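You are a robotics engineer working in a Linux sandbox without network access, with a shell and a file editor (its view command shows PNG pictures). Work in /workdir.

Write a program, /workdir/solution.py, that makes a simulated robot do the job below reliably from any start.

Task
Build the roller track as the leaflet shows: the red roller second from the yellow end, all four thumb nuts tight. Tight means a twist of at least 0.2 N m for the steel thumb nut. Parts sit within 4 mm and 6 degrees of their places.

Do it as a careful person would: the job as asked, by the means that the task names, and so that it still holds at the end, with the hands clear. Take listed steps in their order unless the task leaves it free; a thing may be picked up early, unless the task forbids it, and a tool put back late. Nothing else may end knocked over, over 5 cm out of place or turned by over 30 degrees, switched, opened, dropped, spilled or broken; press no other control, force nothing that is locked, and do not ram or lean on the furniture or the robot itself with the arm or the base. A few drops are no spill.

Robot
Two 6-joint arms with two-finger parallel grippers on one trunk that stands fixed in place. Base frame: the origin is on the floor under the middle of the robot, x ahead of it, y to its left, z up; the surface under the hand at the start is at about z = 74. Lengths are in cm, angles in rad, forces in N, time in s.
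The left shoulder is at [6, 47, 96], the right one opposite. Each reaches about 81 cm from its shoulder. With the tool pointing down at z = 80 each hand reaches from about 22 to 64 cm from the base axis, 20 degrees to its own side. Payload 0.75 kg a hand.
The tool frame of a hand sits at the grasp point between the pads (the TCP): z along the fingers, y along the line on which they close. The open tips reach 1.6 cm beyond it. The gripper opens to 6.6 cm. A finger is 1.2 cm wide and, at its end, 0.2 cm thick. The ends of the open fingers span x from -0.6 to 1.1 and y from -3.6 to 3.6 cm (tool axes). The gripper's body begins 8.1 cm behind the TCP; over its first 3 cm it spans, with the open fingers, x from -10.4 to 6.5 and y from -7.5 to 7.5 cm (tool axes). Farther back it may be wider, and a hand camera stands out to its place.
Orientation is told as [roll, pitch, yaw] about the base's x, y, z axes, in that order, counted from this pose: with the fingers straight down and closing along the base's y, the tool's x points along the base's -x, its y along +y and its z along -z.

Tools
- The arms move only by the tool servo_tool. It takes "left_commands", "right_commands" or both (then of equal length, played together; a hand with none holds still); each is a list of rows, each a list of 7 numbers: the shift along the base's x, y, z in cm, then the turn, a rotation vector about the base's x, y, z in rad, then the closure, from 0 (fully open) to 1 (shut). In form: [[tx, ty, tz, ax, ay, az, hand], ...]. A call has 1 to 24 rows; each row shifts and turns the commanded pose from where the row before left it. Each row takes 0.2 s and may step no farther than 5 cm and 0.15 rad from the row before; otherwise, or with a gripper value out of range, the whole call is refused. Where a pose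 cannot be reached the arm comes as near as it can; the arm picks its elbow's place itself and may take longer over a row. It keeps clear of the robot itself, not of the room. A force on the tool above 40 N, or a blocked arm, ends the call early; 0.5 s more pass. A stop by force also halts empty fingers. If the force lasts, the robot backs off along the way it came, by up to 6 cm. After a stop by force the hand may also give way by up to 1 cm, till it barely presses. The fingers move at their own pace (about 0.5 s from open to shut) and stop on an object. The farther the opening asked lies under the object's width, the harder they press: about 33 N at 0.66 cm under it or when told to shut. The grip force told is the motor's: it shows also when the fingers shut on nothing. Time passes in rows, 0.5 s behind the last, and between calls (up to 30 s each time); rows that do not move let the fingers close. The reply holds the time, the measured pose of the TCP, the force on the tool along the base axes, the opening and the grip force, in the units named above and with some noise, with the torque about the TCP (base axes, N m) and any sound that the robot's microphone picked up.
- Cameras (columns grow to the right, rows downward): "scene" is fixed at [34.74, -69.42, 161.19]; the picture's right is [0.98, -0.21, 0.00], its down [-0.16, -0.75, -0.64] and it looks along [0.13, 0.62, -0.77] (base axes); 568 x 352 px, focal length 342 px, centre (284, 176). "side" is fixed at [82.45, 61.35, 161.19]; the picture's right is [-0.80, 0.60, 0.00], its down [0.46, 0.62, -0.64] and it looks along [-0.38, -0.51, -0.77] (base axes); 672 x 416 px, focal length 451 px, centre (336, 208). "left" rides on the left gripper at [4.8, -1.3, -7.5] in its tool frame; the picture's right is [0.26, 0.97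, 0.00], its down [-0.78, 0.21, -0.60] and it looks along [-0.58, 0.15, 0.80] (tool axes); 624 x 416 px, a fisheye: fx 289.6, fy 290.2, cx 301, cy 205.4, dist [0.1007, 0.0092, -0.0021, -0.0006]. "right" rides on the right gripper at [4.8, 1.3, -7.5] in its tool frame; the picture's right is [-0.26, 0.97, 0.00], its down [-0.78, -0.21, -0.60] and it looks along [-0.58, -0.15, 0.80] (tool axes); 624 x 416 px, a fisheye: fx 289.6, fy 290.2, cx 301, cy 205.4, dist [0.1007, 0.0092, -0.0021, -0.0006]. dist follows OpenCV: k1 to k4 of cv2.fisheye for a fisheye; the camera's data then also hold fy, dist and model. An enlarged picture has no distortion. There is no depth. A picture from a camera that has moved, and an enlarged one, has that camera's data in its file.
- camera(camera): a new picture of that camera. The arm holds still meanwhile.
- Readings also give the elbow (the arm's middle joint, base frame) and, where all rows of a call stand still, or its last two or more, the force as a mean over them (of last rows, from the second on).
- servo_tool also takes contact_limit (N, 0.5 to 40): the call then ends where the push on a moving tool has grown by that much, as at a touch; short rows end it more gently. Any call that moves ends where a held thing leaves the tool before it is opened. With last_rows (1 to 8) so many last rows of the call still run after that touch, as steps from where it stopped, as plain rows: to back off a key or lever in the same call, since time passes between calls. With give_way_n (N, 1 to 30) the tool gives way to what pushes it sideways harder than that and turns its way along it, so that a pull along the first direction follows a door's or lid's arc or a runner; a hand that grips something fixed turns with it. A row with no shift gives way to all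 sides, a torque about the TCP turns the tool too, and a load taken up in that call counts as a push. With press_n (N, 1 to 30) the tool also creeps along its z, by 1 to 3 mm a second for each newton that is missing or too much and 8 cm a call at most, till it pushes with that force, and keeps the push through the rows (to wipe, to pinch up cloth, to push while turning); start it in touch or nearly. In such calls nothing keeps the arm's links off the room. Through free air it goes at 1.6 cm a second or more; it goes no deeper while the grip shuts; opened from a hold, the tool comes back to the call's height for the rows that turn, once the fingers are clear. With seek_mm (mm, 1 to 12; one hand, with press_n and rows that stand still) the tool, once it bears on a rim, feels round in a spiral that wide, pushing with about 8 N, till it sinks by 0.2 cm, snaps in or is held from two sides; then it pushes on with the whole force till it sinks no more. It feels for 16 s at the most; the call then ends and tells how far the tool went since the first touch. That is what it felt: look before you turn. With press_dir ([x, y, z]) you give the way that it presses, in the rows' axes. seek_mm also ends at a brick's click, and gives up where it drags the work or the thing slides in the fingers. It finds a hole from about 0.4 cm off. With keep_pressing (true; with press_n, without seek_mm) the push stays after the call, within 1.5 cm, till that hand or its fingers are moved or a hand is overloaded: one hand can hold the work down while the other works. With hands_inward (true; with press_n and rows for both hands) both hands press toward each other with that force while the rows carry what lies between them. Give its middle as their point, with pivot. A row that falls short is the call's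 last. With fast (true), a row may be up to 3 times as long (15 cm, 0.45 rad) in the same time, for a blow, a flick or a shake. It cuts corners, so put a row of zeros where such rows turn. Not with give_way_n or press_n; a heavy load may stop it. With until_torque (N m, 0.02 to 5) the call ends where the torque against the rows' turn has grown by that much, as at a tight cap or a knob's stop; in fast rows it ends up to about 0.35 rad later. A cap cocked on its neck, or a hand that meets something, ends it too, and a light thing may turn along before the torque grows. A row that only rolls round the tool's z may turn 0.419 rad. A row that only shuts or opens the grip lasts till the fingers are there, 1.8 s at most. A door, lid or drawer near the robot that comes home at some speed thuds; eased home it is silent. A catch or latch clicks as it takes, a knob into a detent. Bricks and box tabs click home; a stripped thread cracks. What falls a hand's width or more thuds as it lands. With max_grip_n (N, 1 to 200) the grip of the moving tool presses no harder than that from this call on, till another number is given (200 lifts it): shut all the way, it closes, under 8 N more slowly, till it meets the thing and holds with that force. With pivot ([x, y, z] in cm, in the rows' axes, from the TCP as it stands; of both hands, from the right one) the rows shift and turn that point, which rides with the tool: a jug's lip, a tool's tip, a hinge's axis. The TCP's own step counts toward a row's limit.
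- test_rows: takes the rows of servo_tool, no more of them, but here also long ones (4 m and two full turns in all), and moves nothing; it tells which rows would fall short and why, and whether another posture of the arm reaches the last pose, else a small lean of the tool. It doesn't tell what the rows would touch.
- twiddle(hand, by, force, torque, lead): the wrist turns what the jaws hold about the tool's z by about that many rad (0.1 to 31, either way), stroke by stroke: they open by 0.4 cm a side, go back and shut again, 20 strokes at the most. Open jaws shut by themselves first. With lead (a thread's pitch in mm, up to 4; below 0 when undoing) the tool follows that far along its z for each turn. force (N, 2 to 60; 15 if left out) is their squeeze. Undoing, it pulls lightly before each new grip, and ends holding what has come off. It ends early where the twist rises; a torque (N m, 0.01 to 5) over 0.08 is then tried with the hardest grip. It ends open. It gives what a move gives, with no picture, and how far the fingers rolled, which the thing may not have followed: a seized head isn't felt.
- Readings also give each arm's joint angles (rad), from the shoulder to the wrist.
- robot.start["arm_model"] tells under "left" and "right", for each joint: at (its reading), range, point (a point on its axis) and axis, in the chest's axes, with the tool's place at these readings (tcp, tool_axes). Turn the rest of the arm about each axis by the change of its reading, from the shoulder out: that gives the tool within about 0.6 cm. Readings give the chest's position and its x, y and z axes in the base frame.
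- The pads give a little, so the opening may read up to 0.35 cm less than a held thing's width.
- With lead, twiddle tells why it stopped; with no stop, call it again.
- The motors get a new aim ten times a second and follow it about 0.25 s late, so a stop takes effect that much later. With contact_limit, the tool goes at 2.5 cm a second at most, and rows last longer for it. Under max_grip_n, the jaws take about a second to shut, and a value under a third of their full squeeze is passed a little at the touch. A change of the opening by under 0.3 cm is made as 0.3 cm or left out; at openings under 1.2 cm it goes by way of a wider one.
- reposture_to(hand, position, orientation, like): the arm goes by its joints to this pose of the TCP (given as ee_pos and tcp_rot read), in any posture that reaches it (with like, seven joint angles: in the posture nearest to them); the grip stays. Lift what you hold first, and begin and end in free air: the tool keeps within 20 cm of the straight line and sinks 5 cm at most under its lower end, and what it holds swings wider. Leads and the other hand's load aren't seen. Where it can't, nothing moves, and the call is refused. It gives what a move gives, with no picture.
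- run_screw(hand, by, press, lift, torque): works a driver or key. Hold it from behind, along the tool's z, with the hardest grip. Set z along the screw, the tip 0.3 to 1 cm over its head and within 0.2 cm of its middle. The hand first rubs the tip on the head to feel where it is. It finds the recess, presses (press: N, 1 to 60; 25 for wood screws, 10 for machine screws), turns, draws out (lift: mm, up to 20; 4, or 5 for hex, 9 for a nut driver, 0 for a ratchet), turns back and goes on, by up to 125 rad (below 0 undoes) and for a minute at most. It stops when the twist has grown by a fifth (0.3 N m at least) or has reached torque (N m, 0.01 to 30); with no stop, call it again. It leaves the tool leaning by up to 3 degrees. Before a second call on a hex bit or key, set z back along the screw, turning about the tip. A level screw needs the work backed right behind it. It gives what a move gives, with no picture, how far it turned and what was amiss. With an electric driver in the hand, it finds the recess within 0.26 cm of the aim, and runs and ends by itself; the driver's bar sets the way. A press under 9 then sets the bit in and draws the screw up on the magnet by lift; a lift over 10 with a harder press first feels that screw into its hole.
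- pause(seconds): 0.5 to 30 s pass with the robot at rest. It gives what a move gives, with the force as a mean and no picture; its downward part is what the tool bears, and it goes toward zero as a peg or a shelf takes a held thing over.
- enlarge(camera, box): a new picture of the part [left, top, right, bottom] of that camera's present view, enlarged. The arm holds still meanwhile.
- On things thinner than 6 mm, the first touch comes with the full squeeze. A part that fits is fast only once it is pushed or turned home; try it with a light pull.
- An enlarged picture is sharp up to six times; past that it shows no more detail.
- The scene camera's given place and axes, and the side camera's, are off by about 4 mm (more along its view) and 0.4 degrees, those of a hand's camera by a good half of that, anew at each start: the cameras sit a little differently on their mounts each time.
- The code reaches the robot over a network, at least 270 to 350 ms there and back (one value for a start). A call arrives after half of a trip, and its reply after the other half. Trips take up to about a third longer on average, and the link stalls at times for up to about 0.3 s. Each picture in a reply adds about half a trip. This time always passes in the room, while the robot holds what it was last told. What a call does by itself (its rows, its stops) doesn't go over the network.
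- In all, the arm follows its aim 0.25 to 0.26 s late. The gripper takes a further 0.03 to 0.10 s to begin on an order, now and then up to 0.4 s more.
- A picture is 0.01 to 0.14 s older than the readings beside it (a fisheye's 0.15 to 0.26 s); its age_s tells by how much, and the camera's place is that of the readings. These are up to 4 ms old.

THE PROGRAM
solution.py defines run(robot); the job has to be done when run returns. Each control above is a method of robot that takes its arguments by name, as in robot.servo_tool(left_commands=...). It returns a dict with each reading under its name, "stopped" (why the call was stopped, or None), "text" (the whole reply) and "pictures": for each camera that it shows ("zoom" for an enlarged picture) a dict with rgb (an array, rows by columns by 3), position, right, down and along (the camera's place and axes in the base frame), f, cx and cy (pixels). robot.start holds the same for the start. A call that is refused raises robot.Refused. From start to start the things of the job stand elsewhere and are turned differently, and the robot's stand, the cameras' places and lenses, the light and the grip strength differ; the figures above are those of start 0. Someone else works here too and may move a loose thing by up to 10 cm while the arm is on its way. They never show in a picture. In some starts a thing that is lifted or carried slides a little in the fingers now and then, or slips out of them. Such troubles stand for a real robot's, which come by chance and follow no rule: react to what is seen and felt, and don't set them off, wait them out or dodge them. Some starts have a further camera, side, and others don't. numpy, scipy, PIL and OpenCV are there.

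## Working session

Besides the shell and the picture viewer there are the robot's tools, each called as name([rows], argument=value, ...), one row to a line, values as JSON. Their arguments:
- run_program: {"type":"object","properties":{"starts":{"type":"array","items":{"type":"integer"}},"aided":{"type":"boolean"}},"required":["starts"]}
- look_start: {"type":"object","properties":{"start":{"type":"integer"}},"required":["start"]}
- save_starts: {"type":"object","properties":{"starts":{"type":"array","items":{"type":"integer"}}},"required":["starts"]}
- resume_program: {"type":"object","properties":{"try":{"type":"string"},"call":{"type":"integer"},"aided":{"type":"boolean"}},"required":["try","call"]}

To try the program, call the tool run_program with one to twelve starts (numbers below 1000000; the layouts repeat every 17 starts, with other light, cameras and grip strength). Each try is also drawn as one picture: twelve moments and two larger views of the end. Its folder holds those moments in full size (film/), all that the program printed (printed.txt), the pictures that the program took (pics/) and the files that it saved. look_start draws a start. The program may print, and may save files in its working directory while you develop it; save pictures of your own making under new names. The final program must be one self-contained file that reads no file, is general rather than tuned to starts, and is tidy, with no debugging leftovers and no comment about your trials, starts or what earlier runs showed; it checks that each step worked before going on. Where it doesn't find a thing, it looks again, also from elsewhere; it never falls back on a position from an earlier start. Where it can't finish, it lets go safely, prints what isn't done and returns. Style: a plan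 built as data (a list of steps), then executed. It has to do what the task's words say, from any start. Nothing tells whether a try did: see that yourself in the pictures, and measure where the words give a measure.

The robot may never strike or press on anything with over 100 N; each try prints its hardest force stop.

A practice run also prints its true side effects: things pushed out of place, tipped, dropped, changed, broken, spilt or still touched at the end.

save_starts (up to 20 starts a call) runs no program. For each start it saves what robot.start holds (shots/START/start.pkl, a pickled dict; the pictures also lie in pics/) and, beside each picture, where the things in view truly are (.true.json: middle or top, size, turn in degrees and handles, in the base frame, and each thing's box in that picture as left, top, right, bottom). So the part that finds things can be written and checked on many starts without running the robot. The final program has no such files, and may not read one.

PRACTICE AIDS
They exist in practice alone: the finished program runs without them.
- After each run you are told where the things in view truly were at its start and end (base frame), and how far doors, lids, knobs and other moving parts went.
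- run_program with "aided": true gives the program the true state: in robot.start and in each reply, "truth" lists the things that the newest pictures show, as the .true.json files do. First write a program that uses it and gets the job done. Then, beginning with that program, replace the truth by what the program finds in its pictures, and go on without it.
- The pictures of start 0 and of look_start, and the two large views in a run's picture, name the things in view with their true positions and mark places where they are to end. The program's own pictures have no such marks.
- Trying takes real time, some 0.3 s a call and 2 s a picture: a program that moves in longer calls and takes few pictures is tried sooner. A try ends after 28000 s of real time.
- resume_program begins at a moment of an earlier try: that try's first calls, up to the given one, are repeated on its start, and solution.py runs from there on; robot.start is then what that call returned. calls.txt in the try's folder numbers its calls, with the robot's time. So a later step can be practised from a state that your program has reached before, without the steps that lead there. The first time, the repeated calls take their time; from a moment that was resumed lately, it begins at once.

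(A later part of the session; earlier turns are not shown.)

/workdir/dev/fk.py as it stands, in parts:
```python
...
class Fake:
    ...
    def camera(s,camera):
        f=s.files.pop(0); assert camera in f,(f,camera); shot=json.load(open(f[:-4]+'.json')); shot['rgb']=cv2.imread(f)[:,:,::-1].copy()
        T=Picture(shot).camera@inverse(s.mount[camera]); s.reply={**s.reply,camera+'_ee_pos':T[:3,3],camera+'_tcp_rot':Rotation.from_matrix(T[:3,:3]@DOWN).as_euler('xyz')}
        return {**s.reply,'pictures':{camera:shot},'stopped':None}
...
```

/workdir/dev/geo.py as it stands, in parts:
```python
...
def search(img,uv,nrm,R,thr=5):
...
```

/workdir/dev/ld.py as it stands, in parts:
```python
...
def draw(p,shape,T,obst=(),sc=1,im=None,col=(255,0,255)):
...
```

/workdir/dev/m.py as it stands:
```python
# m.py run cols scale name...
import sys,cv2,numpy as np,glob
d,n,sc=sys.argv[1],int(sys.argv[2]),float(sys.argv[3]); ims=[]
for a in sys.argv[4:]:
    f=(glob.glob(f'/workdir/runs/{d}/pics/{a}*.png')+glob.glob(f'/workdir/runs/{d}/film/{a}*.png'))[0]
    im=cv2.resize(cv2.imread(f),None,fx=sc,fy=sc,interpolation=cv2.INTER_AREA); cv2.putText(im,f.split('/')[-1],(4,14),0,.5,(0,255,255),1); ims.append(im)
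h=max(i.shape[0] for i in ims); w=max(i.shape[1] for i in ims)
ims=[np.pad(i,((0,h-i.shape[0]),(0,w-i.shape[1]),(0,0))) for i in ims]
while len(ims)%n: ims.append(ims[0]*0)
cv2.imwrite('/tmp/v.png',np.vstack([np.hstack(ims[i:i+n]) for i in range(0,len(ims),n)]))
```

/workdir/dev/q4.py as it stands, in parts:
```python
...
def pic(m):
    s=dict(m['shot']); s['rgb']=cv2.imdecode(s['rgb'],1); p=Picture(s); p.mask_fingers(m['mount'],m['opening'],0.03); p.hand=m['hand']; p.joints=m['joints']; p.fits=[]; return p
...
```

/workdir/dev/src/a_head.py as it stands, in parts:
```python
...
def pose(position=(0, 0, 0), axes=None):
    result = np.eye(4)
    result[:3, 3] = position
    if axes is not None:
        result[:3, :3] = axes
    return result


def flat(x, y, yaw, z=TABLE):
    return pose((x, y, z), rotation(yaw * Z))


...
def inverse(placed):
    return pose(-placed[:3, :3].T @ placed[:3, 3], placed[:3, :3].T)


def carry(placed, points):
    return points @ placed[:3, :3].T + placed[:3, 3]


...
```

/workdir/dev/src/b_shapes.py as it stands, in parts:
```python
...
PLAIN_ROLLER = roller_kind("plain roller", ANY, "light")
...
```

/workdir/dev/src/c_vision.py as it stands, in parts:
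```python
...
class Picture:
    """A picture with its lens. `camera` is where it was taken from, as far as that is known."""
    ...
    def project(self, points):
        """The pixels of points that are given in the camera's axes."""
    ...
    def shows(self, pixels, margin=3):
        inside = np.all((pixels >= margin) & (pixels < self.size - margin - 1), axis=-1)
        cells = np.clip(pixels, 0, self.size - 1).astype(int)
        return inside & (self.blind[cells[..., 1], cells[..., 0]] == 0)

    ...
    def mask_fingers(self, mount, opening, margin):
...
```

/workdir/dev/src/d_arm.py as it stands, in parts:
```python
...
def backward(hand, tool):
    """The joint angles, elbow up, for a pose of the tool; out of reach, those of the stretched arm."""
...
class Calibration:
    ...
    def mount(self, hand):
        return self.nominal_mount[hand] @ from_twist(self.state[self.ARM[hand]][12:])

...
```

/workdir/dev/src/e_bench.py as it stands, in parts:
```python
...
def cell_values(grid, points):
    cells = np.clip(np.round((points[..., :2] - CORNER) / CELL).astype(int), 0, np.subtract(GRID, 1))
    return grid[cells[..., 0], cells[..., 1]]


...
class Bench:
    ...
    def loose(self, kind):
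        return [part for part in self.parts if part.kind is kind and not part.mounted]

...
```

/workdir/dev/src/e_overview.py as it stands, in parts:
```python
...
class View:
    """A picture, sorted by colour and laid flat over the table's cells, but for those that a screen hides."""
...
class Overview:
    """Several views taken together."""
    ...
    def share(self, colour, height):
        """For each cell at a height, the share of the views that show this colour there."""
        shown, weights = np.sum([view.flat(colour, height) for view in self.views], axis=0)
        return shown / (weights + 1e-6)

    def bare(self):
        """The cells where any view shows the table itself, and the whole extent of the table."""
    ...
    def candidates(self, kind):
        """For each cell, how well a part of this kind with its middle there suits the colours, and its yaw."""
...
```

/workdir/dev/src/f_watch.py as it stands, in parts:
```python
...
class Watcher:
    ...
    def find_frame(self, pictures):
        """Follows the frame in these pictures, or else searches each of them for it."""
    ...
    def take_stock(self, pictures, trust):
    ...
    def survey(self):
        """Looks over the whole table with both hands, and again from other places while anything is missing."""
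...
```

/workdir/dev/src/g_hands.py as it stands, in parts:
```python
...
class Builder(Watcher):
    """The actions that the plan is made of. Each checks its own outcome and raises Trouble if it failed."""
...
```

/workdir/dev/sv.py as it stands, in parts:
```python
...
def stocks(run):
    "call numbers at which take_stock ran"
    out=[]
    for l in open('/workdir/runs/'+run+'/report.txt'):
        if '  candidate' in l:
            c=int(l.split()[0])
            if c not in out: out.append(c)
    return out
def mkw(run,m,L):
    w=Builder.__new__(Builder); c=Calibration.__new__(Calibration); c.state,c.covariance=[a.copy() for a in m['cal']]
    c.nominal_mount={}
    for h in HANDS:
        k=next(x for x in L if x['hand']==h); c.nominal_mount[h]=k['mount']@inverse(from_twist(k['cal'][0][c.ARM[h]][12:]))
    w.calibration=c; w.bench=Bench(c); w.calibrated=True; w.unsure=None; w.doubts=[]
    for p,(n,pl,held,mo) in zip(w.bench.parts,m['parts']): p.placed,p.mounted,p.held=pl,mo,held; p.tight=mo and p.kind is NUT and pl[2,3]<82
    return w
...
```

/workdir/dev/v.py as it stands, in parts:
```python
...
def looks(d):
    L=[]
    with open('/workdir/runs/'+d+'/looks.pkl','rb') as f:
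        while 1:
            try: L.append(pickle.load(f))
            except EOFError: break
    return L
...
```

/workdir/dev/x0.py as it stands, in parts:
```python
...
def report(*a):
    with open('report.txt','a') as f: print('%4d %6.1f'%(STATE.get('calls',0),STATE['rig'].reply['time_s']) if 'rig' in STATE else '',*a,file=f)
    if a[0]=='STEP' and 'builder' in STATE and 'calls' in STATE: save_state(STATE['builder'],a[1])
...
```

View /tmp/v.png

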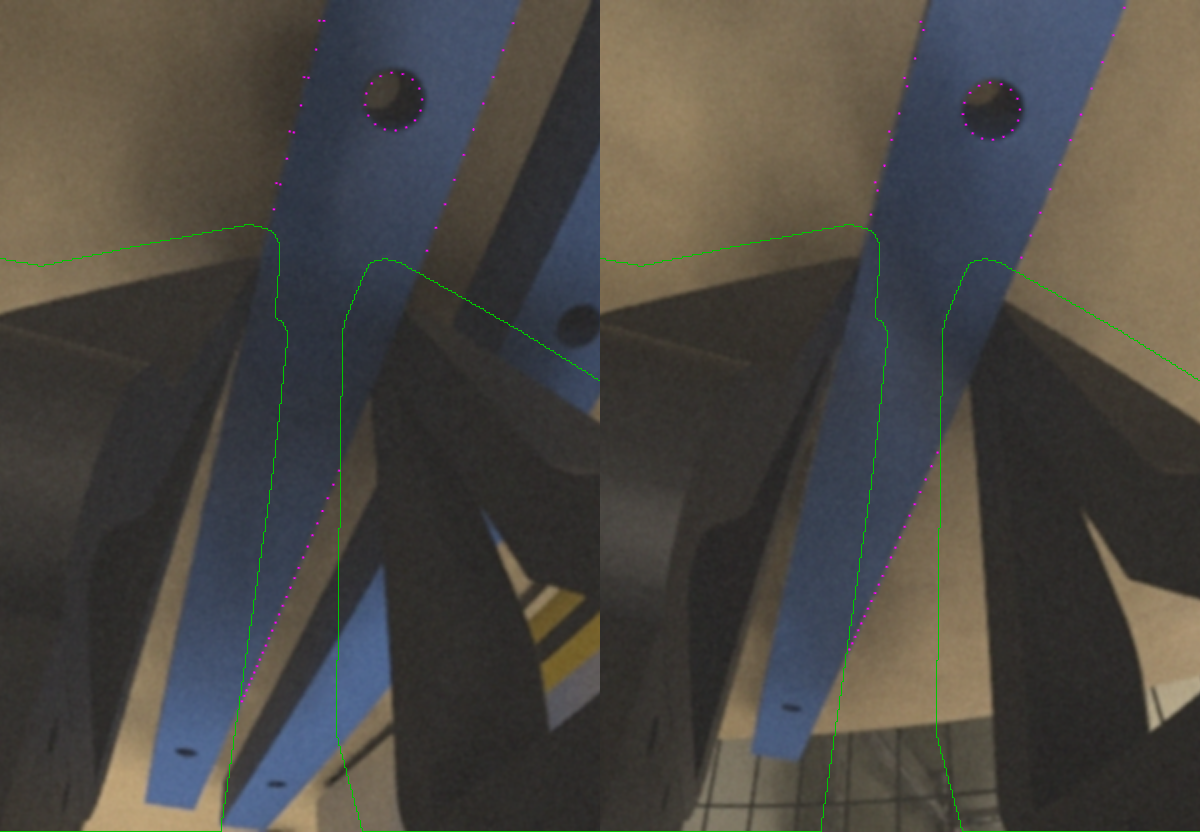

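```bash
cd /workdir/dev && cat > t22.py <<'P'
import os,re,numpy as np,collections
S=collections.defaultdict(list)
for run in sorted(os.listdir('/workdir/runs')):
    if run[:3] not in('021','022','023'): continue
    last=None; n=0; ev=[]
    for l in open(f'/workdir/runs/{run}/report.txt'):
        if 'TAKE' in l: n+=1; mounting='mounting' in l
        if '   carry' in l: last='carry'
        elif 'left the tool' in l and 'TROUBLE' in l: ev.append(f'{n}:DROP({l.split("TROUBLE")[1][:22].strip()})'); last=None
        elif '  held' in l and last=='carry':
            last=None; k=re.search(r'held (.*?) q',l).group(1); v=np.array(re.search(r'\[(.*?)\]',l).group(1).split(),float)
            S[k].append(v)
            if np.abs(v[:3]).max()>2.2 or abs(v[4])>45: ev.append(f'{n}:{k[:5]}(x{v[0]:.0f} z{v[2]:.0f} t{v[4]:.0f})')
    print(run[-3:],' '.join(ev))
for k,v in S.items(): v=np.array(v); print(k,len(v),np.percentile(v[:,4],[1,5,50,95,99]).round())
P
python t22.py
```

```text
307 7:thumb(x2 z-4 t95) 8:thumb(x-3 z-1 t-1) 9:thumb(x-6 z-3 t-12) 14:thumb(x1 z-2 t60) 18:plain(x-1 z1 t80) 25:thumb(x-2 z2 t425) 26:thumb(x10 z4 t30) 26:thumb(x1 z-1 t237)
308 1:rail(x-1 z-1 t67) 4:end s(x-1 z9 t33) 6:thumb(x2 z-3 t87) 8:DROP(lay each thumb nut re)
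309 7:DROP(lay each thumb nut re) 8:thumb(x1 z-2 t68) 13:DROP(mount plain roller 3) 21:thumb(x2 z-3 t75) 21:thumb(x1 z-2 t202) 21:thumb(x-4 z-1 t3)
310 
311 22:thumb(x2 z-4 t37) 22:thumb(x-2 z0 t351) 24:thumb(x2 z-4 t74) 24:thumb(x-2 z-0 t352)
312 22:thumb(x-1 z-0 t260) 22:thumb(x-0 z-3 t-139) 22:thumb(x-2 z-0 t-184) 23:thumb(x1 z-2 t62) 23:DROP(mount thumb nut 3 a m) 24:DROP(mount thumb nut 3 a m) 25:DROP(mount thumb nut 3 a m)
313 16:rail(x4 z-2 t-73) 19:thumb(x-5 z-2 t-5) 23:thumb(x1 z-3 t66) 23:thumb(x-5 z-2 t-6)
314 7:thumb(x2 z-4 t80) 11:plain(x-1 z1 t69) 20:thumb(x0 z-2 t191) 20:thumb(x-1 z1 t147)
315 3:DROP(lay each rail ready a) 20:thumb(x2 z-4 t45) 20:thumb(x-3 z2 t494) 21:thumb(x2 z2 t-175) 22:thumb(x2 z2 t-17) 22:DROP(free the hands a move) 23:thumb(x2 z0 t-53) 23:DROP(free the hands a move) 24:thumb(x2 z-0 t-48) 24:DROP(free the hands a move) 25:DROP(mount thumb nut 2 a m)
316 9:DROP(mount plain roller 2) 10:plain(x-1 z1 t68) 11:plain(x-1 z1 t68) 18:thumb(x-1 z-2 t329) 24:thumb(x-3 z1 t511) 24:thumb(x-3 z-0 t278)
317 1:DROP(lay each rail ready a) 7:DROP(lay each thumb nut re) 15:plain(x-1 z0 t56) 17:plain(x-1 z0 t76) 20:rail(x-1 z0 t56) 22:thumb(x2 z-3 t62) 24:thumb(x1 z-3 t87) 24:thumb(x-2 z-0 t419) 24:thumb(x-3 z-0 t10) 24:thumb(x10 z-0 t-102) 25:DROP(mount thumb nut 3 a m) 26:thumb(x1 z1 t69) 26:thumb(x-1 z-1 t311) 26:thumb(x-2 z2 t293) 28:thumb(x1 z-2 t64) 28:thumb(x-2 z-2 t353) 28:thumb(x-2 z0 t271) 29:thumb(x1 z-3 t63)
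318 7:thumb(x2 z-4 t115) 11:plain(x-1 z1 t58) 19:thumb(x-2 z-0 t306) 19:thumb(x-2 z1 t263)
404 
405 
406 9:red r(x-0 z1 t65)
407 9:red r(x0 z1 t107)
408 16:DROP(mount entry block 1 a) 21:DROP(mount rail 2 a move w) 22:rail(x-1 z0 t47) 26:DROP(mount thumb nut 4 a m)
409 2:rail(x0 z0 t76)
410 1:rail(x0 z0 t98)
411 
412 
413 
414 3:DROP(lay each end stop rea) 10:DROP(mount red roller 1 a)
415 9:red r(x0 z1 t110)
416 
417 3:DROP(lay each end stop rea) 20:DROP(mount thumb nut 1 a m) 23:DROP(mount thumb nut 3 a m)
418 
419 
420 11:plain(x-0 z1 t73) 16:end s(x0 z5 t31)
421 
422 
423 
424 12:plain(x0 z1 t74) 15:plain(x0 z0 t77) 21:DROP(mount thumb nut 2 a m) 24:DROP(mount thumb nut 2 a m)
425 1:rail(x0 z1 t58) 14:plain(x0 z0 t48) 17:rail(x0 z0 t58)
426 15:plain(x0 z0 t46)
427 1:rail(x-1 z-0 t65)
rail 149 [-26.  -8.   2.  46.  72.]
end stop 102 [-6. -4.  4. 16. 31.]
thumb nut 343 [-82. -13.   4. 187. 392.]
red roller 40 [ -3.  -3.  -1.  67. 108.]
plain roller 172 [-10.  -7.  -1.  57.  77.]
entry block 39 [-22. -16.   3.  14.  28.]
```

```bash
cd /workdir/runs/024_start1000 && grep -n reposture calls.txt | awk '{printf "%s@%s ",$1,$2}' | sed 's/[0-9]*://g' | head -c 900; echo; python - <<'P'
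import json,glob,numpy as np
fs=sorted(glob.glob('pics/*.json'),key=lambda f:int(f.split('/')[1].split('_')[0]))
for f in fs:
    s=json.load(open(f)); p=s['position']
    if p[2]<92 and p[1]>40 and 'left' in f: print(f[5:-5],np.round(p,1),end='; ')
P
```

```text
1@0.9 2@2.0 198@351.9 199@352.9 402@676.3 403@677.3 438@736.1 439@737.1 477@798.2 478@799.3 514@857.7 515@858.8 697@1128.3 719@1219.4 770@1298.1 801@1407.5 852@1486.5 875@1590.4 921@1658.9 942@1753.9 
091_left [36.2 54.6 86.1]; 100_left [36.8 54.6 89. ]; 221_left [37.5 45.6 85.8]; 229_left [37.2 45.5 88.3]; 437_left [24.  70.  89.8]; 475_left [23.7 69.9 89.6]; 513_left [23.9 70.1 89.6]; 553_left [26.8 70.2 89.6]; 591_left [53.5 53.  88.7]; 598_left [53.6 52.7 84.2]; 697_left [36.8 54.8 88.3]; 704_left [36.5 54.6 84. ]; 800_left [37.2 45.5 88. ]; 806_left [37.  45.3 83.5]; 
```

```bash
cd /workdir/runs/024_start1000 && ls pics | grep png | awk -F_ '$1>425 && $1<600' | tr '\n' ' '; sed -n 393,402p calls.txt | tr '\n' ';'; python /workdir/dev/m.py 024_start1000 3 0.7 437_ 475_ 513_ 553_ 591_ 598_
```

```text
426_left.png 428_left.png 433_left.png 437_left.png 449_left.png 451_left.png 453_left.png 455_left.png 457_left.png 459_left.png 463_right.png 465_right.png 467_right.png 469_right.png 471_right.png 473_right.png 475_left.png 487_left.png 489_left.png 491_left.png 493_left.png 495_left.png 497_left.png 500_right.png 502_right.png 504_right.png 506_right.png 508_right.png 510_right.png 513_left.png 527_left.png 529_left.png 531_left.png 533_left.png 535_left.png 537_left.png 540_right.png 542_right.png 545_right.png 547_right.png 549_right.png 551_right.png 553_left.png 565_left.png 567_left.png 569_left.png 572_left.png 574_left.png 576_left.png 579_right.png 581_right.png 583_right.png 585_right.png 587_right.png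 589_right.png 591_left.png 598_left.png 393 661.9 s camera;394 663.4 s servo_tool;395 664.4 s servo_tool;396 666.1 s servo_tool;397 667.2 s servo_tool;398 668.4 s servo_tool;399 670.1 s servo_tool;400 671.8 s servo_tool;401 675.2 s servo_tool;402 676.3 s reposture_to;
```

View /tmp/v.png

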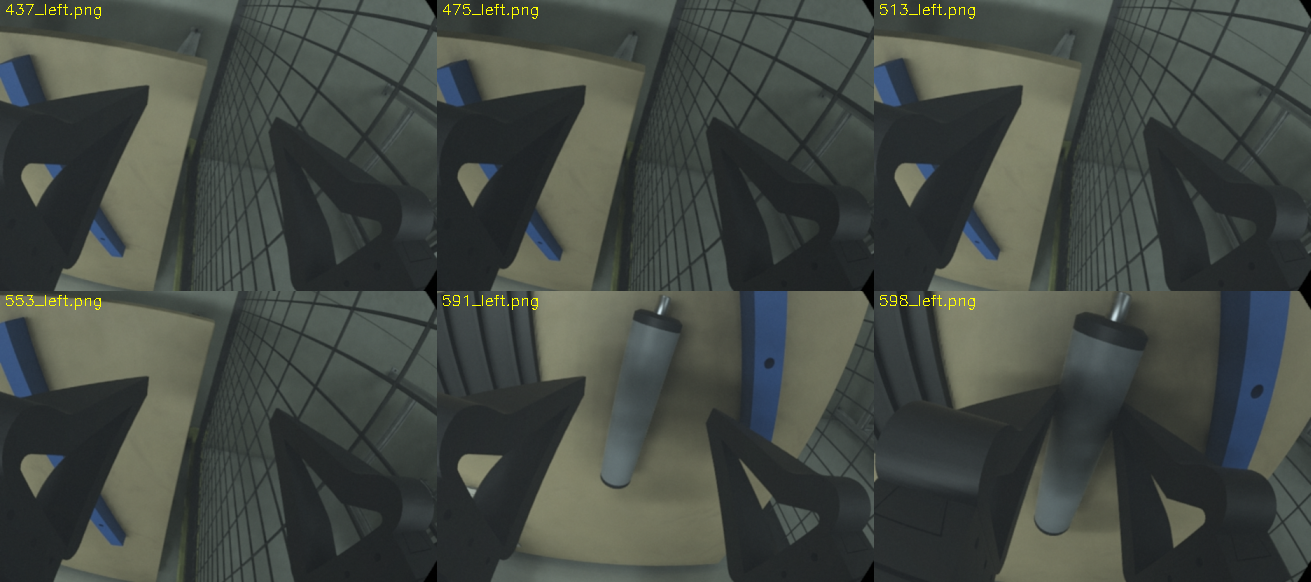

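save_starts(starts=[1000,1001,1002,1003,1004,1006,1007,1008,1009,1010,1011])

```text
shots/1000: start.pkl, pics/000_scene.true.json, pics/000_right.true.json, pics/000_left.true.json, pics/000_side.true.json
shots/1001: start.pkl, pics/000_scene.true.json, pics/000_right.true.json, pics/000_left.true.json, pics/000_side.true.json
shots/1002: start.pkl, pics/000_scene.true.json, pics/000_right.true.json, pics/000_left.true.json, pics/000_side.true.json
shots/1003: start.pkl, pics/000_scene.true.json, pics/000_right.true.json, pics/000_left.true.json, pics/000_side.true.json
shots/1004: start.pkl, pics/000_scene.true.json, pics/000_right.true.json, pics/000_left.true.json, pics/000_side.true.json
shots/1006: start.pkl, pics/000_scene.true.json, pics/000_right.true.json, pics/000_left.true.json, pics/000_side.true.json
shots/1007: start.pkl, pics/000_scene.true.json, pics/000_right.true.json, pics/000_left.true.json, pics/000_side.true.json
shots/1008: start.pkl, pics/000_scene.true.json, pics/000_right.true.json, pics/000_left.true.json, pics/000_side.true.json
shots/1009: start.pkl, pics/000_scene.true.json, pics/000_right.true.json, pics/000_left.true.json, pics/000_side.true.json
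shots/1010: start.pkl, pics/000_scene.true.json, pics/000_right.true.json, pics/000_left.true.json, pics/000_side.true.json
shots/1011: start.pkl, pics/000_scene.true.json, pics/000_right.true.json, pics/000_left.true.json, pics/000_side.true.json
```

```bash
cd /workdir/dev && cat > t23.py <<'P'
# builds a data set of surveys (pictures + calibration + true plain rollers) from unaided runs
from fk import *
import re
def load(f,fake,cal,opening=6.6):
    hand='left' if 'left' in f else 'right'; s=json.load(open(f[:-4]+'.json')); s['rgb']=cv2.imread(f)[:,:,::-1].copy(); p=Picture(s)
    p.mask_fingers(cal.mount(hand),opening,.03); p.hand=hand; p.joints=backward(hand,p.camera@inverse(fake.mount[hand])); p.fits=[]; return p
def surveys(run):
    "lists of files: 12 pictures each"
    fake=Fake(run); tools=[]
    for f in fake.files:
        hand='left' if 'left' in f else 'right'; s=json.load(open(f[:-4]+'.json'))
        T=pose(s['position'],np.array([s['right'],s['down'],s['along']]).T)@inverse(fake.mount[hand]); tools.append((hand,T[:3,3]))
    out=[]
    for i,(h,t) in enumerate(tools):
        if h=='left' and np.linalg.norm(t-(30,44,104))<3.5 and i+12<=len(tools): out.append(fake.files[i:i+12])
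    return out
if __name__=='__main__':
    run='024_start1000'; ld.report=lambda *a:None
    fake=Fake(run); b=Builder(fake); b.survey()
    print([p.placed[:2,3] for p in b.bench.loose(PLAIN_ROLLER)])
    S=surveys(run); print([s[0][-12:] for s in S])
    ims=[]
    for s in S[:3]:
        P=[load(f,fake,b.calibration) for f in s]; o=Overview([View(p,b.camera(p)) for p in P]); sc,_=o.candidates(PLAIN_ROLLER); _,tab=o.bare()
        a=np.dstack([o.share('light',76.4),o.share('grey',76.4),o.share('table',76.4)]); a[cv2.morphologyEx(tab,cv2.MORPH_GRADIENT,np.ones((2,2)))>0]=(0,1,1)
        ims.append(np.hstack([a[::-1,::-1],np.dstack([np.clip(sc,0,1)]*3)[::-1,::-1]])*255)
    cv2.imwrite('/tmp/v.png',np.vstack(ims))
P
python t23.py
```

```text
[array([ 58.34, -27.02]), array([ 58.81, -21.25]), array([ 58.9 , -15.16]), array([57.7 , 36.07]), array([61.51, 52.37])]
['006_left.png', '234_left.png', '449_left.png', '487_left.png', '527_left.png', '565_left.png'][ WARN:0@20.958] global loadsave.cpp:1063 imwrite_ Unsupported depth image for selected encoder is fallbacked to CV_8U.
```

View /tmp/v.png

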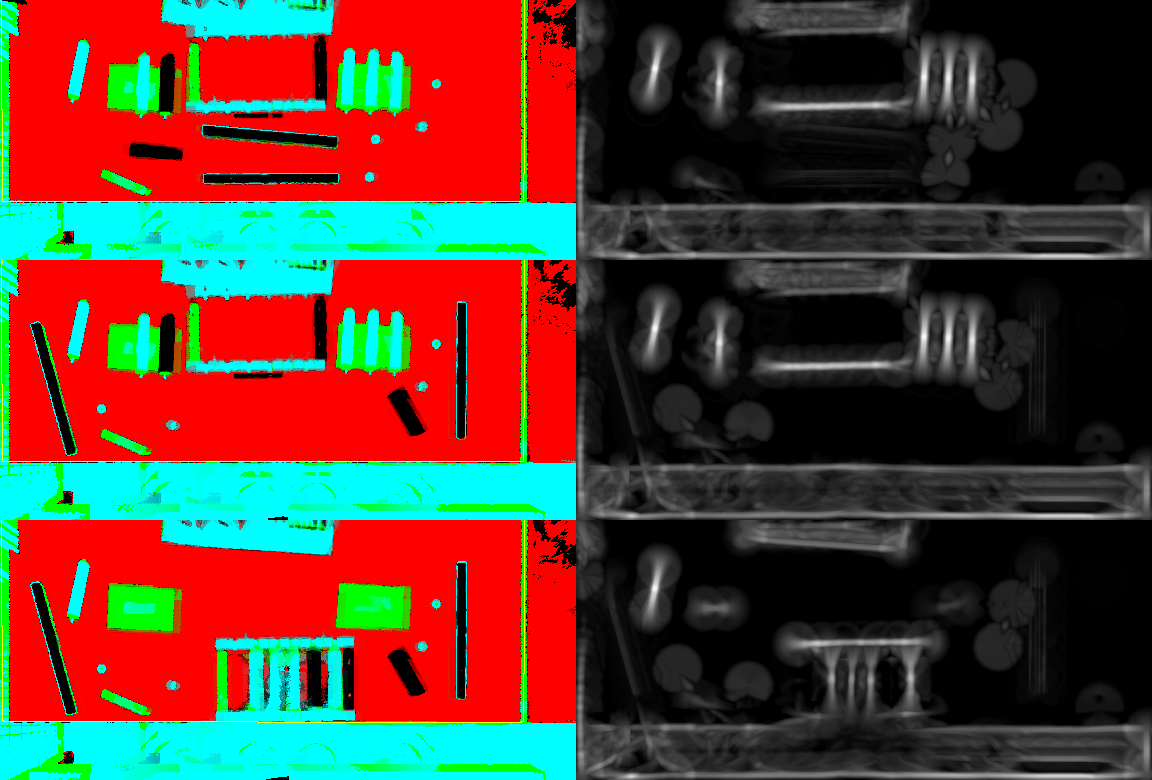

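```bash
cd /workdir/dev && cat > t24.py <<'P'
from t23 import *
run='024_start1000'; ld.report=lambda *a:None
fake=Fake(run); b=Builder(fake); b.survey(); S=surveys(run)
P=[load(f,fake,b.calibration) for f in S[1]]; b.find_frame(P)
ld.report=lambda *a:print(*a) if 'plain' in str(a) else None
b.take_stock(P,.88)
ims=[]
for p in P:
    for s,T,o in p.fits:
        if s is PLAIN_ROLLER.shape and (b.camera(p)@T)[1,3]>45: ims.append(draw(p,s,T,o))
cv2.imwrite('/tmp/v.png',np.hstack(ims[:2]))
P
python t24.py
```

```text
  candidate plain roller 0.98 [61.75 52.25]
  part plain roller q 0.45 n 137 [ 2.59 -0.43 -2.03 -0.   -1.49  5.27]
  candidate plain roller 0.97 [ 59.75 -15.25]
  part plain roller q 0.87 n 134 [ 7.6  -0.89 -0.51  0.    3.26 11.94]
  candidate plain roller 0.96 [ 59.25 -21.25]
  part plain roller q 0.87 n 134 [ 5.43 -0.07 -1.33  0.    2.91 10.34]
  candidate plain roller 0.91 [ 58.75 -27.25]
  part plain roller q 0.88 n 82 [ 2.75  0.78 -0.31 -0.    1.26 13.97]
  candidate plain roller 0.91 [58.25 36.  ]
  part plain roller q 0.84 n 139 [ -5.23   0.93  -1.57   0.02  -1.45 -45.62]
  candidate plain roller 0.62 [74.75 -5.  ]
  part plain roller q 0.56 n 110 [  3.71   2.09  -0.58   0.    -1.69 -42.93]
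  candidate plain roller 0.59 [32. 71.]
  part plain roller q 0.84 n 118 [-1.98  3.77  4.39  0.   -0.58  3.46]
```

View /tmp/v.png

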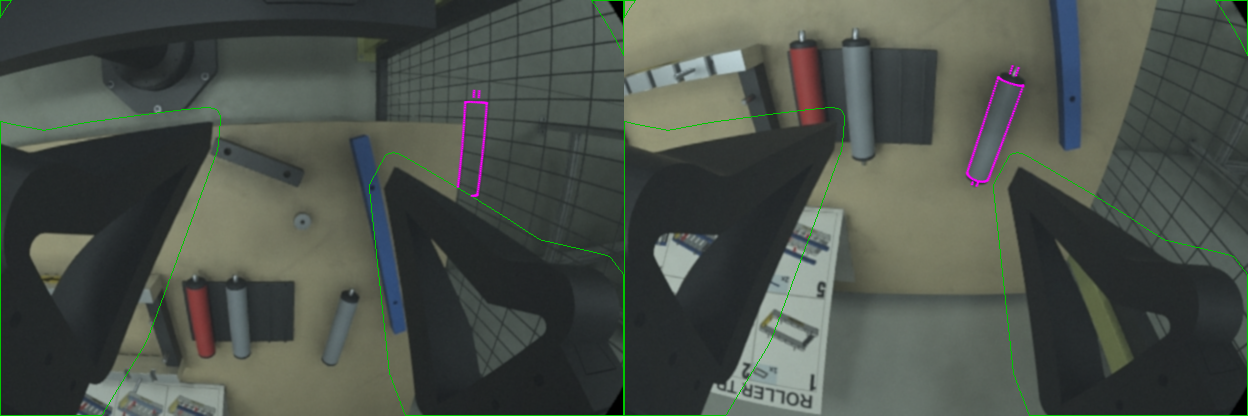

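```bash
cd /workdir/dev && sed -n 40,70p sv.py; cat > t25.py <<'P'
from t23 import *
import sv,os
from multiprocessing import Pool
def first(run):
    ld.report=lambda *a:None
    if run[:3]=='024':
        fake=Fake(run); b=Builder(fake); b.take_stock=lambda *a:(_ for _ in ()).throw(KeyError())
        try: b.survey()
        except KeyError: pass
        del b.take_stock
        P=[load(f,fake,b.calibration) for f in surveys(run)[0]]; T={}
        for f in glob.glob(f'/workdir/shots/{run[9:]}/pics/*.true.json'):
            j=json.load(open(f))
            for t in (j if isinstance(j,list) else j['things']): T[t['name'],tuple(np.round(t['centre'],0))]=t
        return b,P,list(T.values())
    L=sv.looks(run); c=sv.stocks(run)[0]; i=max(j for j,m in enumerate(L) if m['call']<=c); w=sv.mkw(run,L[i+1],L)
    for p in w.bench.parts: p.placed=None
    T={}
    for m in L[:12]:
        for t in m['truth'] or []: T[t['name'],tuple(np.round(t['centre'],0))]=t
    return w,[sv.pic(m) for m in L[:12]],list(T.values())
def bright(v):
    g=np.log(v.picture.rgb[...,1]+4); bare=np.float32(v.masks['table']&(v.picture.blind==0))+1e-4
    return g-cv2.blur(g*bare,(71,71))/cv2.blur(bare,(71,71))
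def one(run):
    b,P,T=first(run); V=[View(p,b.camera(p)) for p in P]
    for v in V: v.masks['b']=bright(v)
    o=Overview(V); B=o.share('b',76.4); B0=o.share('b',74.8); B1=o.share('b',76.6); G=o.share('grey',76.4); r=[];k=[];e=[]
    for t in T:
        c=np.array(t['centre']); yaw=np.radians(t.get('turn_deg',t.get('turn',0)))+np.pi/2
        if t['name']=='plain roller':
            q=carry(flat(*c[:2],yaw),np.array([(x,y,0) for x in range(-5,6) for y in(-.7,0,.7)])); r.append(cell_values(B,q).mean())
            if c[2]>75.9: k.append(np.median(cell_values(B0,carry(flat(*c[:2],yaw),np.array([(x,y,0) for x in range(-4,5) for y in(-2.9,2.9)])))))
        if t['name']=='entry block': e.append(cell_values(B1,c))
    return run[4:],'roller',np.sort(r),'rest',np.sort(k)[[0,-1]],'block',np.array(e)
if __name__=='__main__':
    runs=[r for r in sorted(os.listdir('/workdir/runs')) if r[:3] in('022','023','024')]
    with Pool(2) as p:
        for r in p.imap(one,runs): print(*r)
P
python -c "
import json;j=json.load(open('/workdir/shots/1000/pics/000_scene.true.json'));print(type(j),str(j)[:300])"; python t25.py
```

```text
            if p.mounted: continue
            cs=[t['centre'] for t in T if NAMES.get(t['name']) is p.kind]
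            e=np.nan if p.placed is None or not cs else np.linalg.norm(np.array(cs)-p.placed[:3,3],axis=1).min()
            if not e<1.0: bad.append((p.kind.name,round(float(e),1),None if p.placed is None else p.placed[:3,3].round(1)))
        low=[]
        for a,b in zip(LOGS,LOGS[1:]):
            if 'earlier' in a: low.append('E '+a.split()[1]+b.split(' q ')[1][:4])
            if 'candidate' in a:
                s=float(a.split('[')[0].split()[-1]); q=float(b.split(' q ')[1][:4])
                if (s<0.7 and q>0.45) or (s>0.55 and q<0.65): low.append('%s %.2f/%.2f'%(a.split()[1],s,q))
        out.append(f'{run} {c} {bad} {low}')
    return out
if __name__=='__main__':
    from multiprocessing import Pool
    with Pool(4) as p:
        for o in p.imap(one,sys.argv[1:]): print('\n'.join(o))
<class 'dict'> {'time_s': 0.0, 'things': [{'name': 'track frame', 'centre': [59.4, 7.3, 78.0], 'size': [34.0, 19.6, 8.1], 'yaw': -89.0, 'tilt': 0, 'foot_top_z': [74.0, 82.1], 'box': [261, 126, 377, 243]}, {'name': 'plain roller', 'centre': [61.2, 52.3, 75.5], 'size': [2.9, 16.8, 2.9], 'yaw': -102.0, 'tilt': 0, 'fo
start404 roller [-0.28 -0.26 -0.25 -0.22 -0.15] rest [-0.35 -0.22] block [-0.69]
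start405 roller [-0.28 -0.25 -0.25 -0.19 -0.02] rest [-0.48 -0.12] block [-0.32]
start406 roller [-0.26 -0.25 -0.23 -0.23 -0.21] rest [-0.44 -0.17] block [-0.45]
start407 roller [-0.36 -0.34 -0.26 -0.25 -0.25] rest [-0.37 -0.2 ] block [-0.3]
start408 roller [-0.4  -0.38 -0.38 -0.34 -0.31] rest [-0.54 -0.14] block [-0.34]
start409 roller [-0.32 -0.27 -0.21 -0.2  -0.2 ] rest [-0.47 -0.26] block [-0.37]
start410 roller [-0.29 -0.28 -0.28 -0.26 -0.05] rest [-0.4  -0.29] block [-0.36]
start411 roller [-0.33 -0.3  -0.27 -0.18 -0.05] rest [-0.33 -0.32] block [-0.55]
start412 roller [-0.45 -0.39 -0.34 -0.24 -0.18] rest [-0.65 -0.24] block [-0.54]
start413 roller [-0.37 -0.35 -0.28 -0.25  0.  ] rest [-0.48 -0.16] block [-0.45]
start414 roller [-0.48 -0.43 -0.38 -0.32 -0.01] rest [-0.54 -0.1 ] block [-0.35]
start415 roller [-0.42 -0.4  -0.36 -0.22 -0.03] rest [-0.4  -0.27] block [-0.49]
start416 roller [-0.34 -0.31 -0.31 -0.22 -0.17] rest [-0.35 -0.21] block [-0.35]
start417 roller [-0.33 -0.32 -0.28 -0.27 -0.13] rest [-0.42 -0.11] block [-0.59]
start418 roller [-0.22 -0.21 -0.19 -0.1  -0.04] rest [-0.4  -0.12] block [-0.4]
start419 roller [-0.41 -0.41 -0.36 -0.32 -0.09] rest [-0.52 -0.21] block [-0.59]
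start420 roller [-0.32 -0.25 -0.23 -0.23 -0.23] rest [-0.46 -0.22] block [-0.36]
start421 roller [-0.27 -0.26 -0.25 -0.21 -0.15] rest [-0.3 -0.2] block [-0.64]
start422 roller [-0.33 -0.3  -0.27 -0.22 -0.02] rest [-0.53 -0.24] block [-0.33]
start423 roller [-0.26 -0.25 -0.23 -0.21 -0.2 ] rest [-0.45 -0.22] block [-0.41]
start424 roller [-0.35 -0.34 -0.28 -0.28 -0.26] rest [-0.41 -0.23] block [-0.3]
start425 roller [-0.36 -0.29 -0.25 -0.25 -0.23] rest [-0.43 -0.12] block [-0.4]
start426 roller [-0.31 -0.27 -0.22 -0.19 -0.19] rest [-0.45 -0.25] block [-0.37]
start427 roller [-0.22 -0.18 -0.13 -0.11 -0.07] rest [-0.42 -0.14] block [-0.42]
start1000 roller [-0.31 -0.29 -0.27 -0.24 -0.02] rest [-0.56 -0.2 ] block [-0.32]
start1001 roller [-0.19 -0.19 -0.18 -0.17 -0.12] rest [-0.41 -0.14] block [-0.44]
start1002 roller [-0.38 -0.36 -0.32 -0.27 -0.27] rest [-0.39 -0.19] block [-0.31]
start1003 roller [-0.4  -0.35 -0.34 -0.33 -0.3 ] rest [-0.48 -0.15] block [-0.33]
start1004 roller [-0.33 -0.29 -0.24 -0.22 -0.21] rest [-0.47 -0.27] block [-0.38]
start1005 roller [-0.26 -0.26 -0.25 -0.25 -0.05] rest [-0.38 -0.29] block [-0.42]
start1006 roller [-0.34 -0.33 -0.27 -0.19 -0.05] rest [-0.38 -0.27] block [-0.57]
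start1007 roller [-0.34 -0.33 -0.24 -0.2  -0.14] rest [-0.45 -0.2 ] block [-0.43]
start1008 roller [-0.38 -0.35 -0.31 -0.27 -0.02] rest [-0.48 -0.14] block [-0.44]
start1009 roller [-0.42 -0.4  -0.36 -0.29 -0.01] rest [-0.56 -0.16] block [-0.38]
start1010 roller [-0.37 -0.35 -0.3  -0.2  -0.03] rest [-0.45 -0.33] block [-0.46]
start1011 roller [-0.33 -0.33 -0.32 -0.24 -0.18] rest [-0.35 -0.18] block [-0.36]
```

```bash
cd /workdir/dev && sed -i "s/t.get('turn_deg',t.get('turn',0))/t['yaw']/" t25.py && python t25.py
```

```text
start404 roller [0.05 0.06 0.09 0.22 0.27] rest [-0.53 -0.28] block [-0.69]
start405 roller [0.01 0.01 0.13 0.14 0.16] rest [-0.53 -0.32] block [-0.32]
start406 roller [0.02 0.04 0.05 0.17 0.21] rest [-0.64 -0.24] block [-0.45]
start407 roller [-0.11  0.01  0.09  0.11  0.26] rest [-0.53 -0.27] block [-0.3]
start408 roller [-0.09 -0.06  0.01  0.02  0.15] rest [-0.74 -0.2 ] block [-0.34]
start409 roller [-0.01  0.    0.05  0.12  0.16] rest [-0.52 -0.31] block [-0.37]
start410 roller [-0.    0.01  0.03  0.14  0.17] rest [-0.58 -0.29] block [-0.36]
start411 roller [-0.02  0.01  0.02  0.13  0.2 ] rest [-0.47 -0.31] block [-0.55]
start412 roller [-0.01 -0.    0.03  0.04  0.17] rest [-0.71 -0.41] block [-0.54]
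start413 roller [-0.    0.01  0.02  0.08  0.18] rest [-0.59 -0.32] block [-0.45]
start414 roller [-0.05 -0.05 -0.01 -0.01  0.09] rest [-0.8  -0.24] block [-0.35]
start415 roller [-0.06 -0.01  0.    0.09  0.19] rest [-0.63 -0.38] block [-0.49]
start416 roller [-0.01  0.01  0.06  0.18  0.2 ] rest [-0.64 -0.28] block [-0.35]
start417 roller [-0.17 -0.14 -0.06 -0.06 -0.05] rest [-0.69 -0.06] block [-0.59]
start418 roller [-0.05 -0.03  0.15  0.17  0.19] rest [-0.43 -0.07] block [-0.4]
start419 roller [-0.11 -0.09 -0.05  0.01  0.13] rest [-0.65 -0.11] block [-0.59]
start420 roller [-0.01  0.04  0.07  0.16  0.23] rest [-0.48 -0.31] block [-0.36]
start421 roller [0.02 0.04 0.07 0.17 0.24] rest [-0.59 -0.29] block [-0.64]
start422 roller [-0.02  0.01  0.09  0.1   0.14] rest [-0.56 -0.42] block [-0.33]
start423 roller [0.01 0.05 0.05 0.15 0.16] rest [-0.63 -0.23] block [-0.41]
start424 roller [-0.1   0.01  0.05  0.1   0.19] rest [-0.56 -0.31] block [-0.3]
start425 roller [0.02 0.13 0.15 0.21 0.21] rest [-0.67 -0.29] block [-0.4]
start426 roller [-0.01  0.01  0.04  0.14  0.18] rest [-0.5  -0.34] block [-0.37]
start427 roller [-0.07  0.1   0.15  0.18  0.21] rest [-0.5  -0.42] block [-0.42]
start1000 roller [0.01 0.02 0.11 0.14 0.15] rest [-0.58 -0.38] block [-0.32]
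start1001 roller [0.07 0.2  0.26 0.26 0.29] rest [-0.62 -0.27] block [-0.44]
start1002 roller [-0.09  0.03  0.07  0.11  0.26] rest [-0.57 -0.38] block [-0.31]
start1003 roller [-0.04 -0.03  0.01  0.03  0.13] rest [-0.76 -0.16] block [-0.33]
start1004 roller [-0.01 -0.    0.03  0.13  0.19] rest [-0.5  -0.32] block [-0.38]
start1005 roller [0.   0.02 0.06 0.15 0.19] rest [-0.55 -0.31] block [-0.42]
start1006 roller [-0.03  0.02  0.02  0.13  0.21] rest [-0.5  -0.34] block [-0.57]
start1007 roller [-0.01  0.03  0.03  0.07  0.35] rest [-0.65 -0.44] block [-0.43]
start1008 roller [-0.01  0.    0.03  0.07  0.13] rest [-0.6  -0.32] block [-0.44]
start1009 roller [-0.05 -0.03 -0.01  0.01  0.09] rest [-0.75 -0.29] block [-0.38]
start1010 roller [-0.06 -0.04  0.01  0.09  0.17] rest [-0.67 -0.37] block [-0.46]
start1011 roller [-0.    0.01  0.05  0.17  0.23] rest [-0.56 -0.26] block [-0.36]
```

```bash
cd /workdir/dev && cat > t26.py <<'P'
from t25 import *
b,P,T=first('024_start1005'); V=[View(p,b.camera(p)) for p in P]; o=Overview(V); sc,_=o.candidates(PLAIN_ROLLER)
a=np.dstack([o.share('light',76.4),o.share('grey',76.4),o.share('table',76.4)])
top=np.hstack([a[::-1,::-1],np.dstack([np.clip(sc,0,1)]*3)[::-1,::-1]])*255
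ms=[]
for v in V[1:3]:
    ms.append(cv2.resize(np.dstack([v.masks['light'],v.masks['grey'],v.masks['table']]).astype(np.uint8)*255,(576,384)))
    r,g,bl=np.moveaxis(np.log(v.picture.rgb+4),-1,0); t=np.dstack([bl-r,g-(r+bl)/2])
    print('table',np.median(t[v.masks['table']],axis=0))
    for c in ((52.6,41.9,77.5),(56,59.5,76.9),(52,47,74.8),(29.5,43.7,76.6),(45,50,74)):
        u=v.picture.project(carry(inverse(v.camera),np.array(c))).astype(int)
        if v.picture.shows(u): print(c,np.median(t[u[1]-2:u[1]+3,u[0]-2:u[0]+3].reshape(-1,2),axis=0),v.picture.rgb[u[1],u[0]])
cv2.imwrite('/tmp/v.png',np.vstack([top.astype(np.uint8),np.hstack(ms)]))
P
python t26.py
```

```text
table [-0.41  0.06]
(52.6, 41.9, 77.5) [-0.11  0.01] [130.97 125.41 116.18]
(52, 47, 74.8) [-0.11  0.01] [63.37 60.45 56.76]
(45, 50, 74) [-0.4   0.07] [127.04 111.31  83.32]
table [-0.42  0.07]
(52.6, 41.9, 77.5) [-0.11  0.01] [118.4  114.75 106.83]
(56, 59.5, 76.9) [-0.11  0.02] [99.23 96.03 88.48]
(52, 47, 74.8) [-0.12  0.01] [61.82 58.46 53.69]
```

View /tmp/v.png

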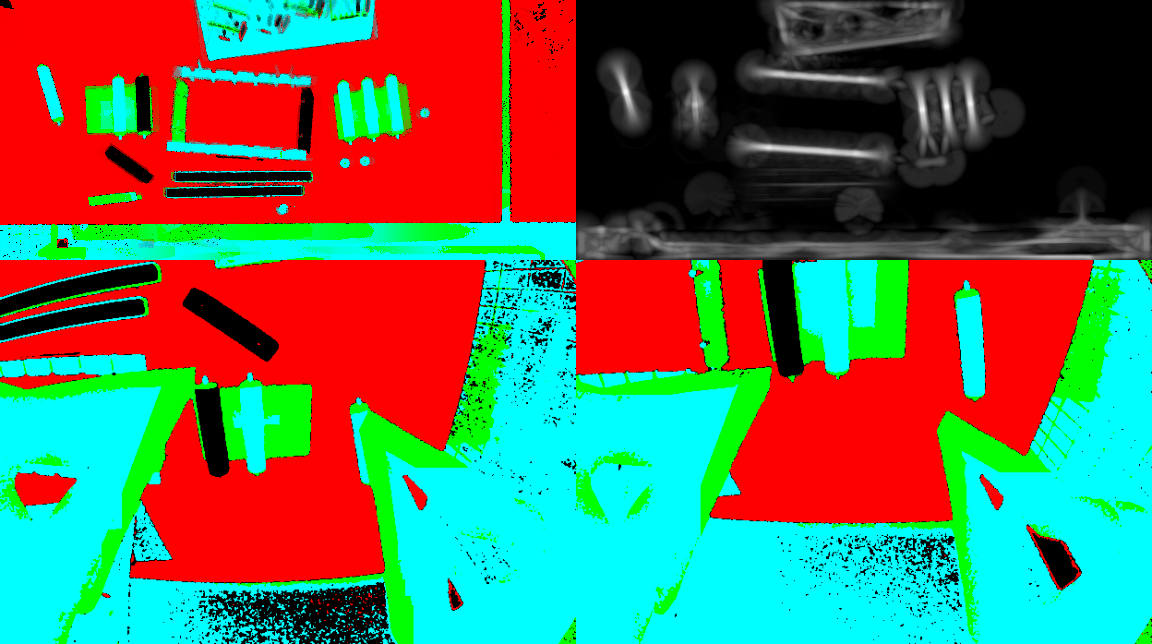

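```bash
cd /workdir/dev && cat > t27.py <<'P'
from t25 import *
b,P,T=first('024_start1005')
O=ld.Overview; keep=[]
class O2(O):
    def __init__(s,v): O.__init__(s,v); keep.append(s)
ld.Overview=O2; b.take_stock(P,.88); o=keep[0]; sc,_=o.candidates(PLAIN_ROLLER)
print([p.placed[:2,3] for p in b.bench.loose(PLAIN_ROLLER) if p.placed is not None])
a=np.dstack([o.share('light',76.4),o.share('grey',76.4),o.share('table',76.4)])
top=np.hstack([a[::-1,::-1],np.dstack([np.clip(sc,0,1)]*3)[::-1,::-1]])*255
ms=[cv2.resize(np.dstack([v.masks['light'],v.masks['grey'],v.masks['table']]).astype(np.uint8)*255,(288,192)) for v in o.views]
cv2.imwrite('/tmp/v.png',np.vstack([top.astype(np.uint8)]+[np.hstack(ms[i:i+4]) for i in (0,4)]))
P
python t27.py
```

```text
[array([ 52.58, -26.79]), array([ 51.77, -20.77]), array([ 50.97, -14.77])]
```

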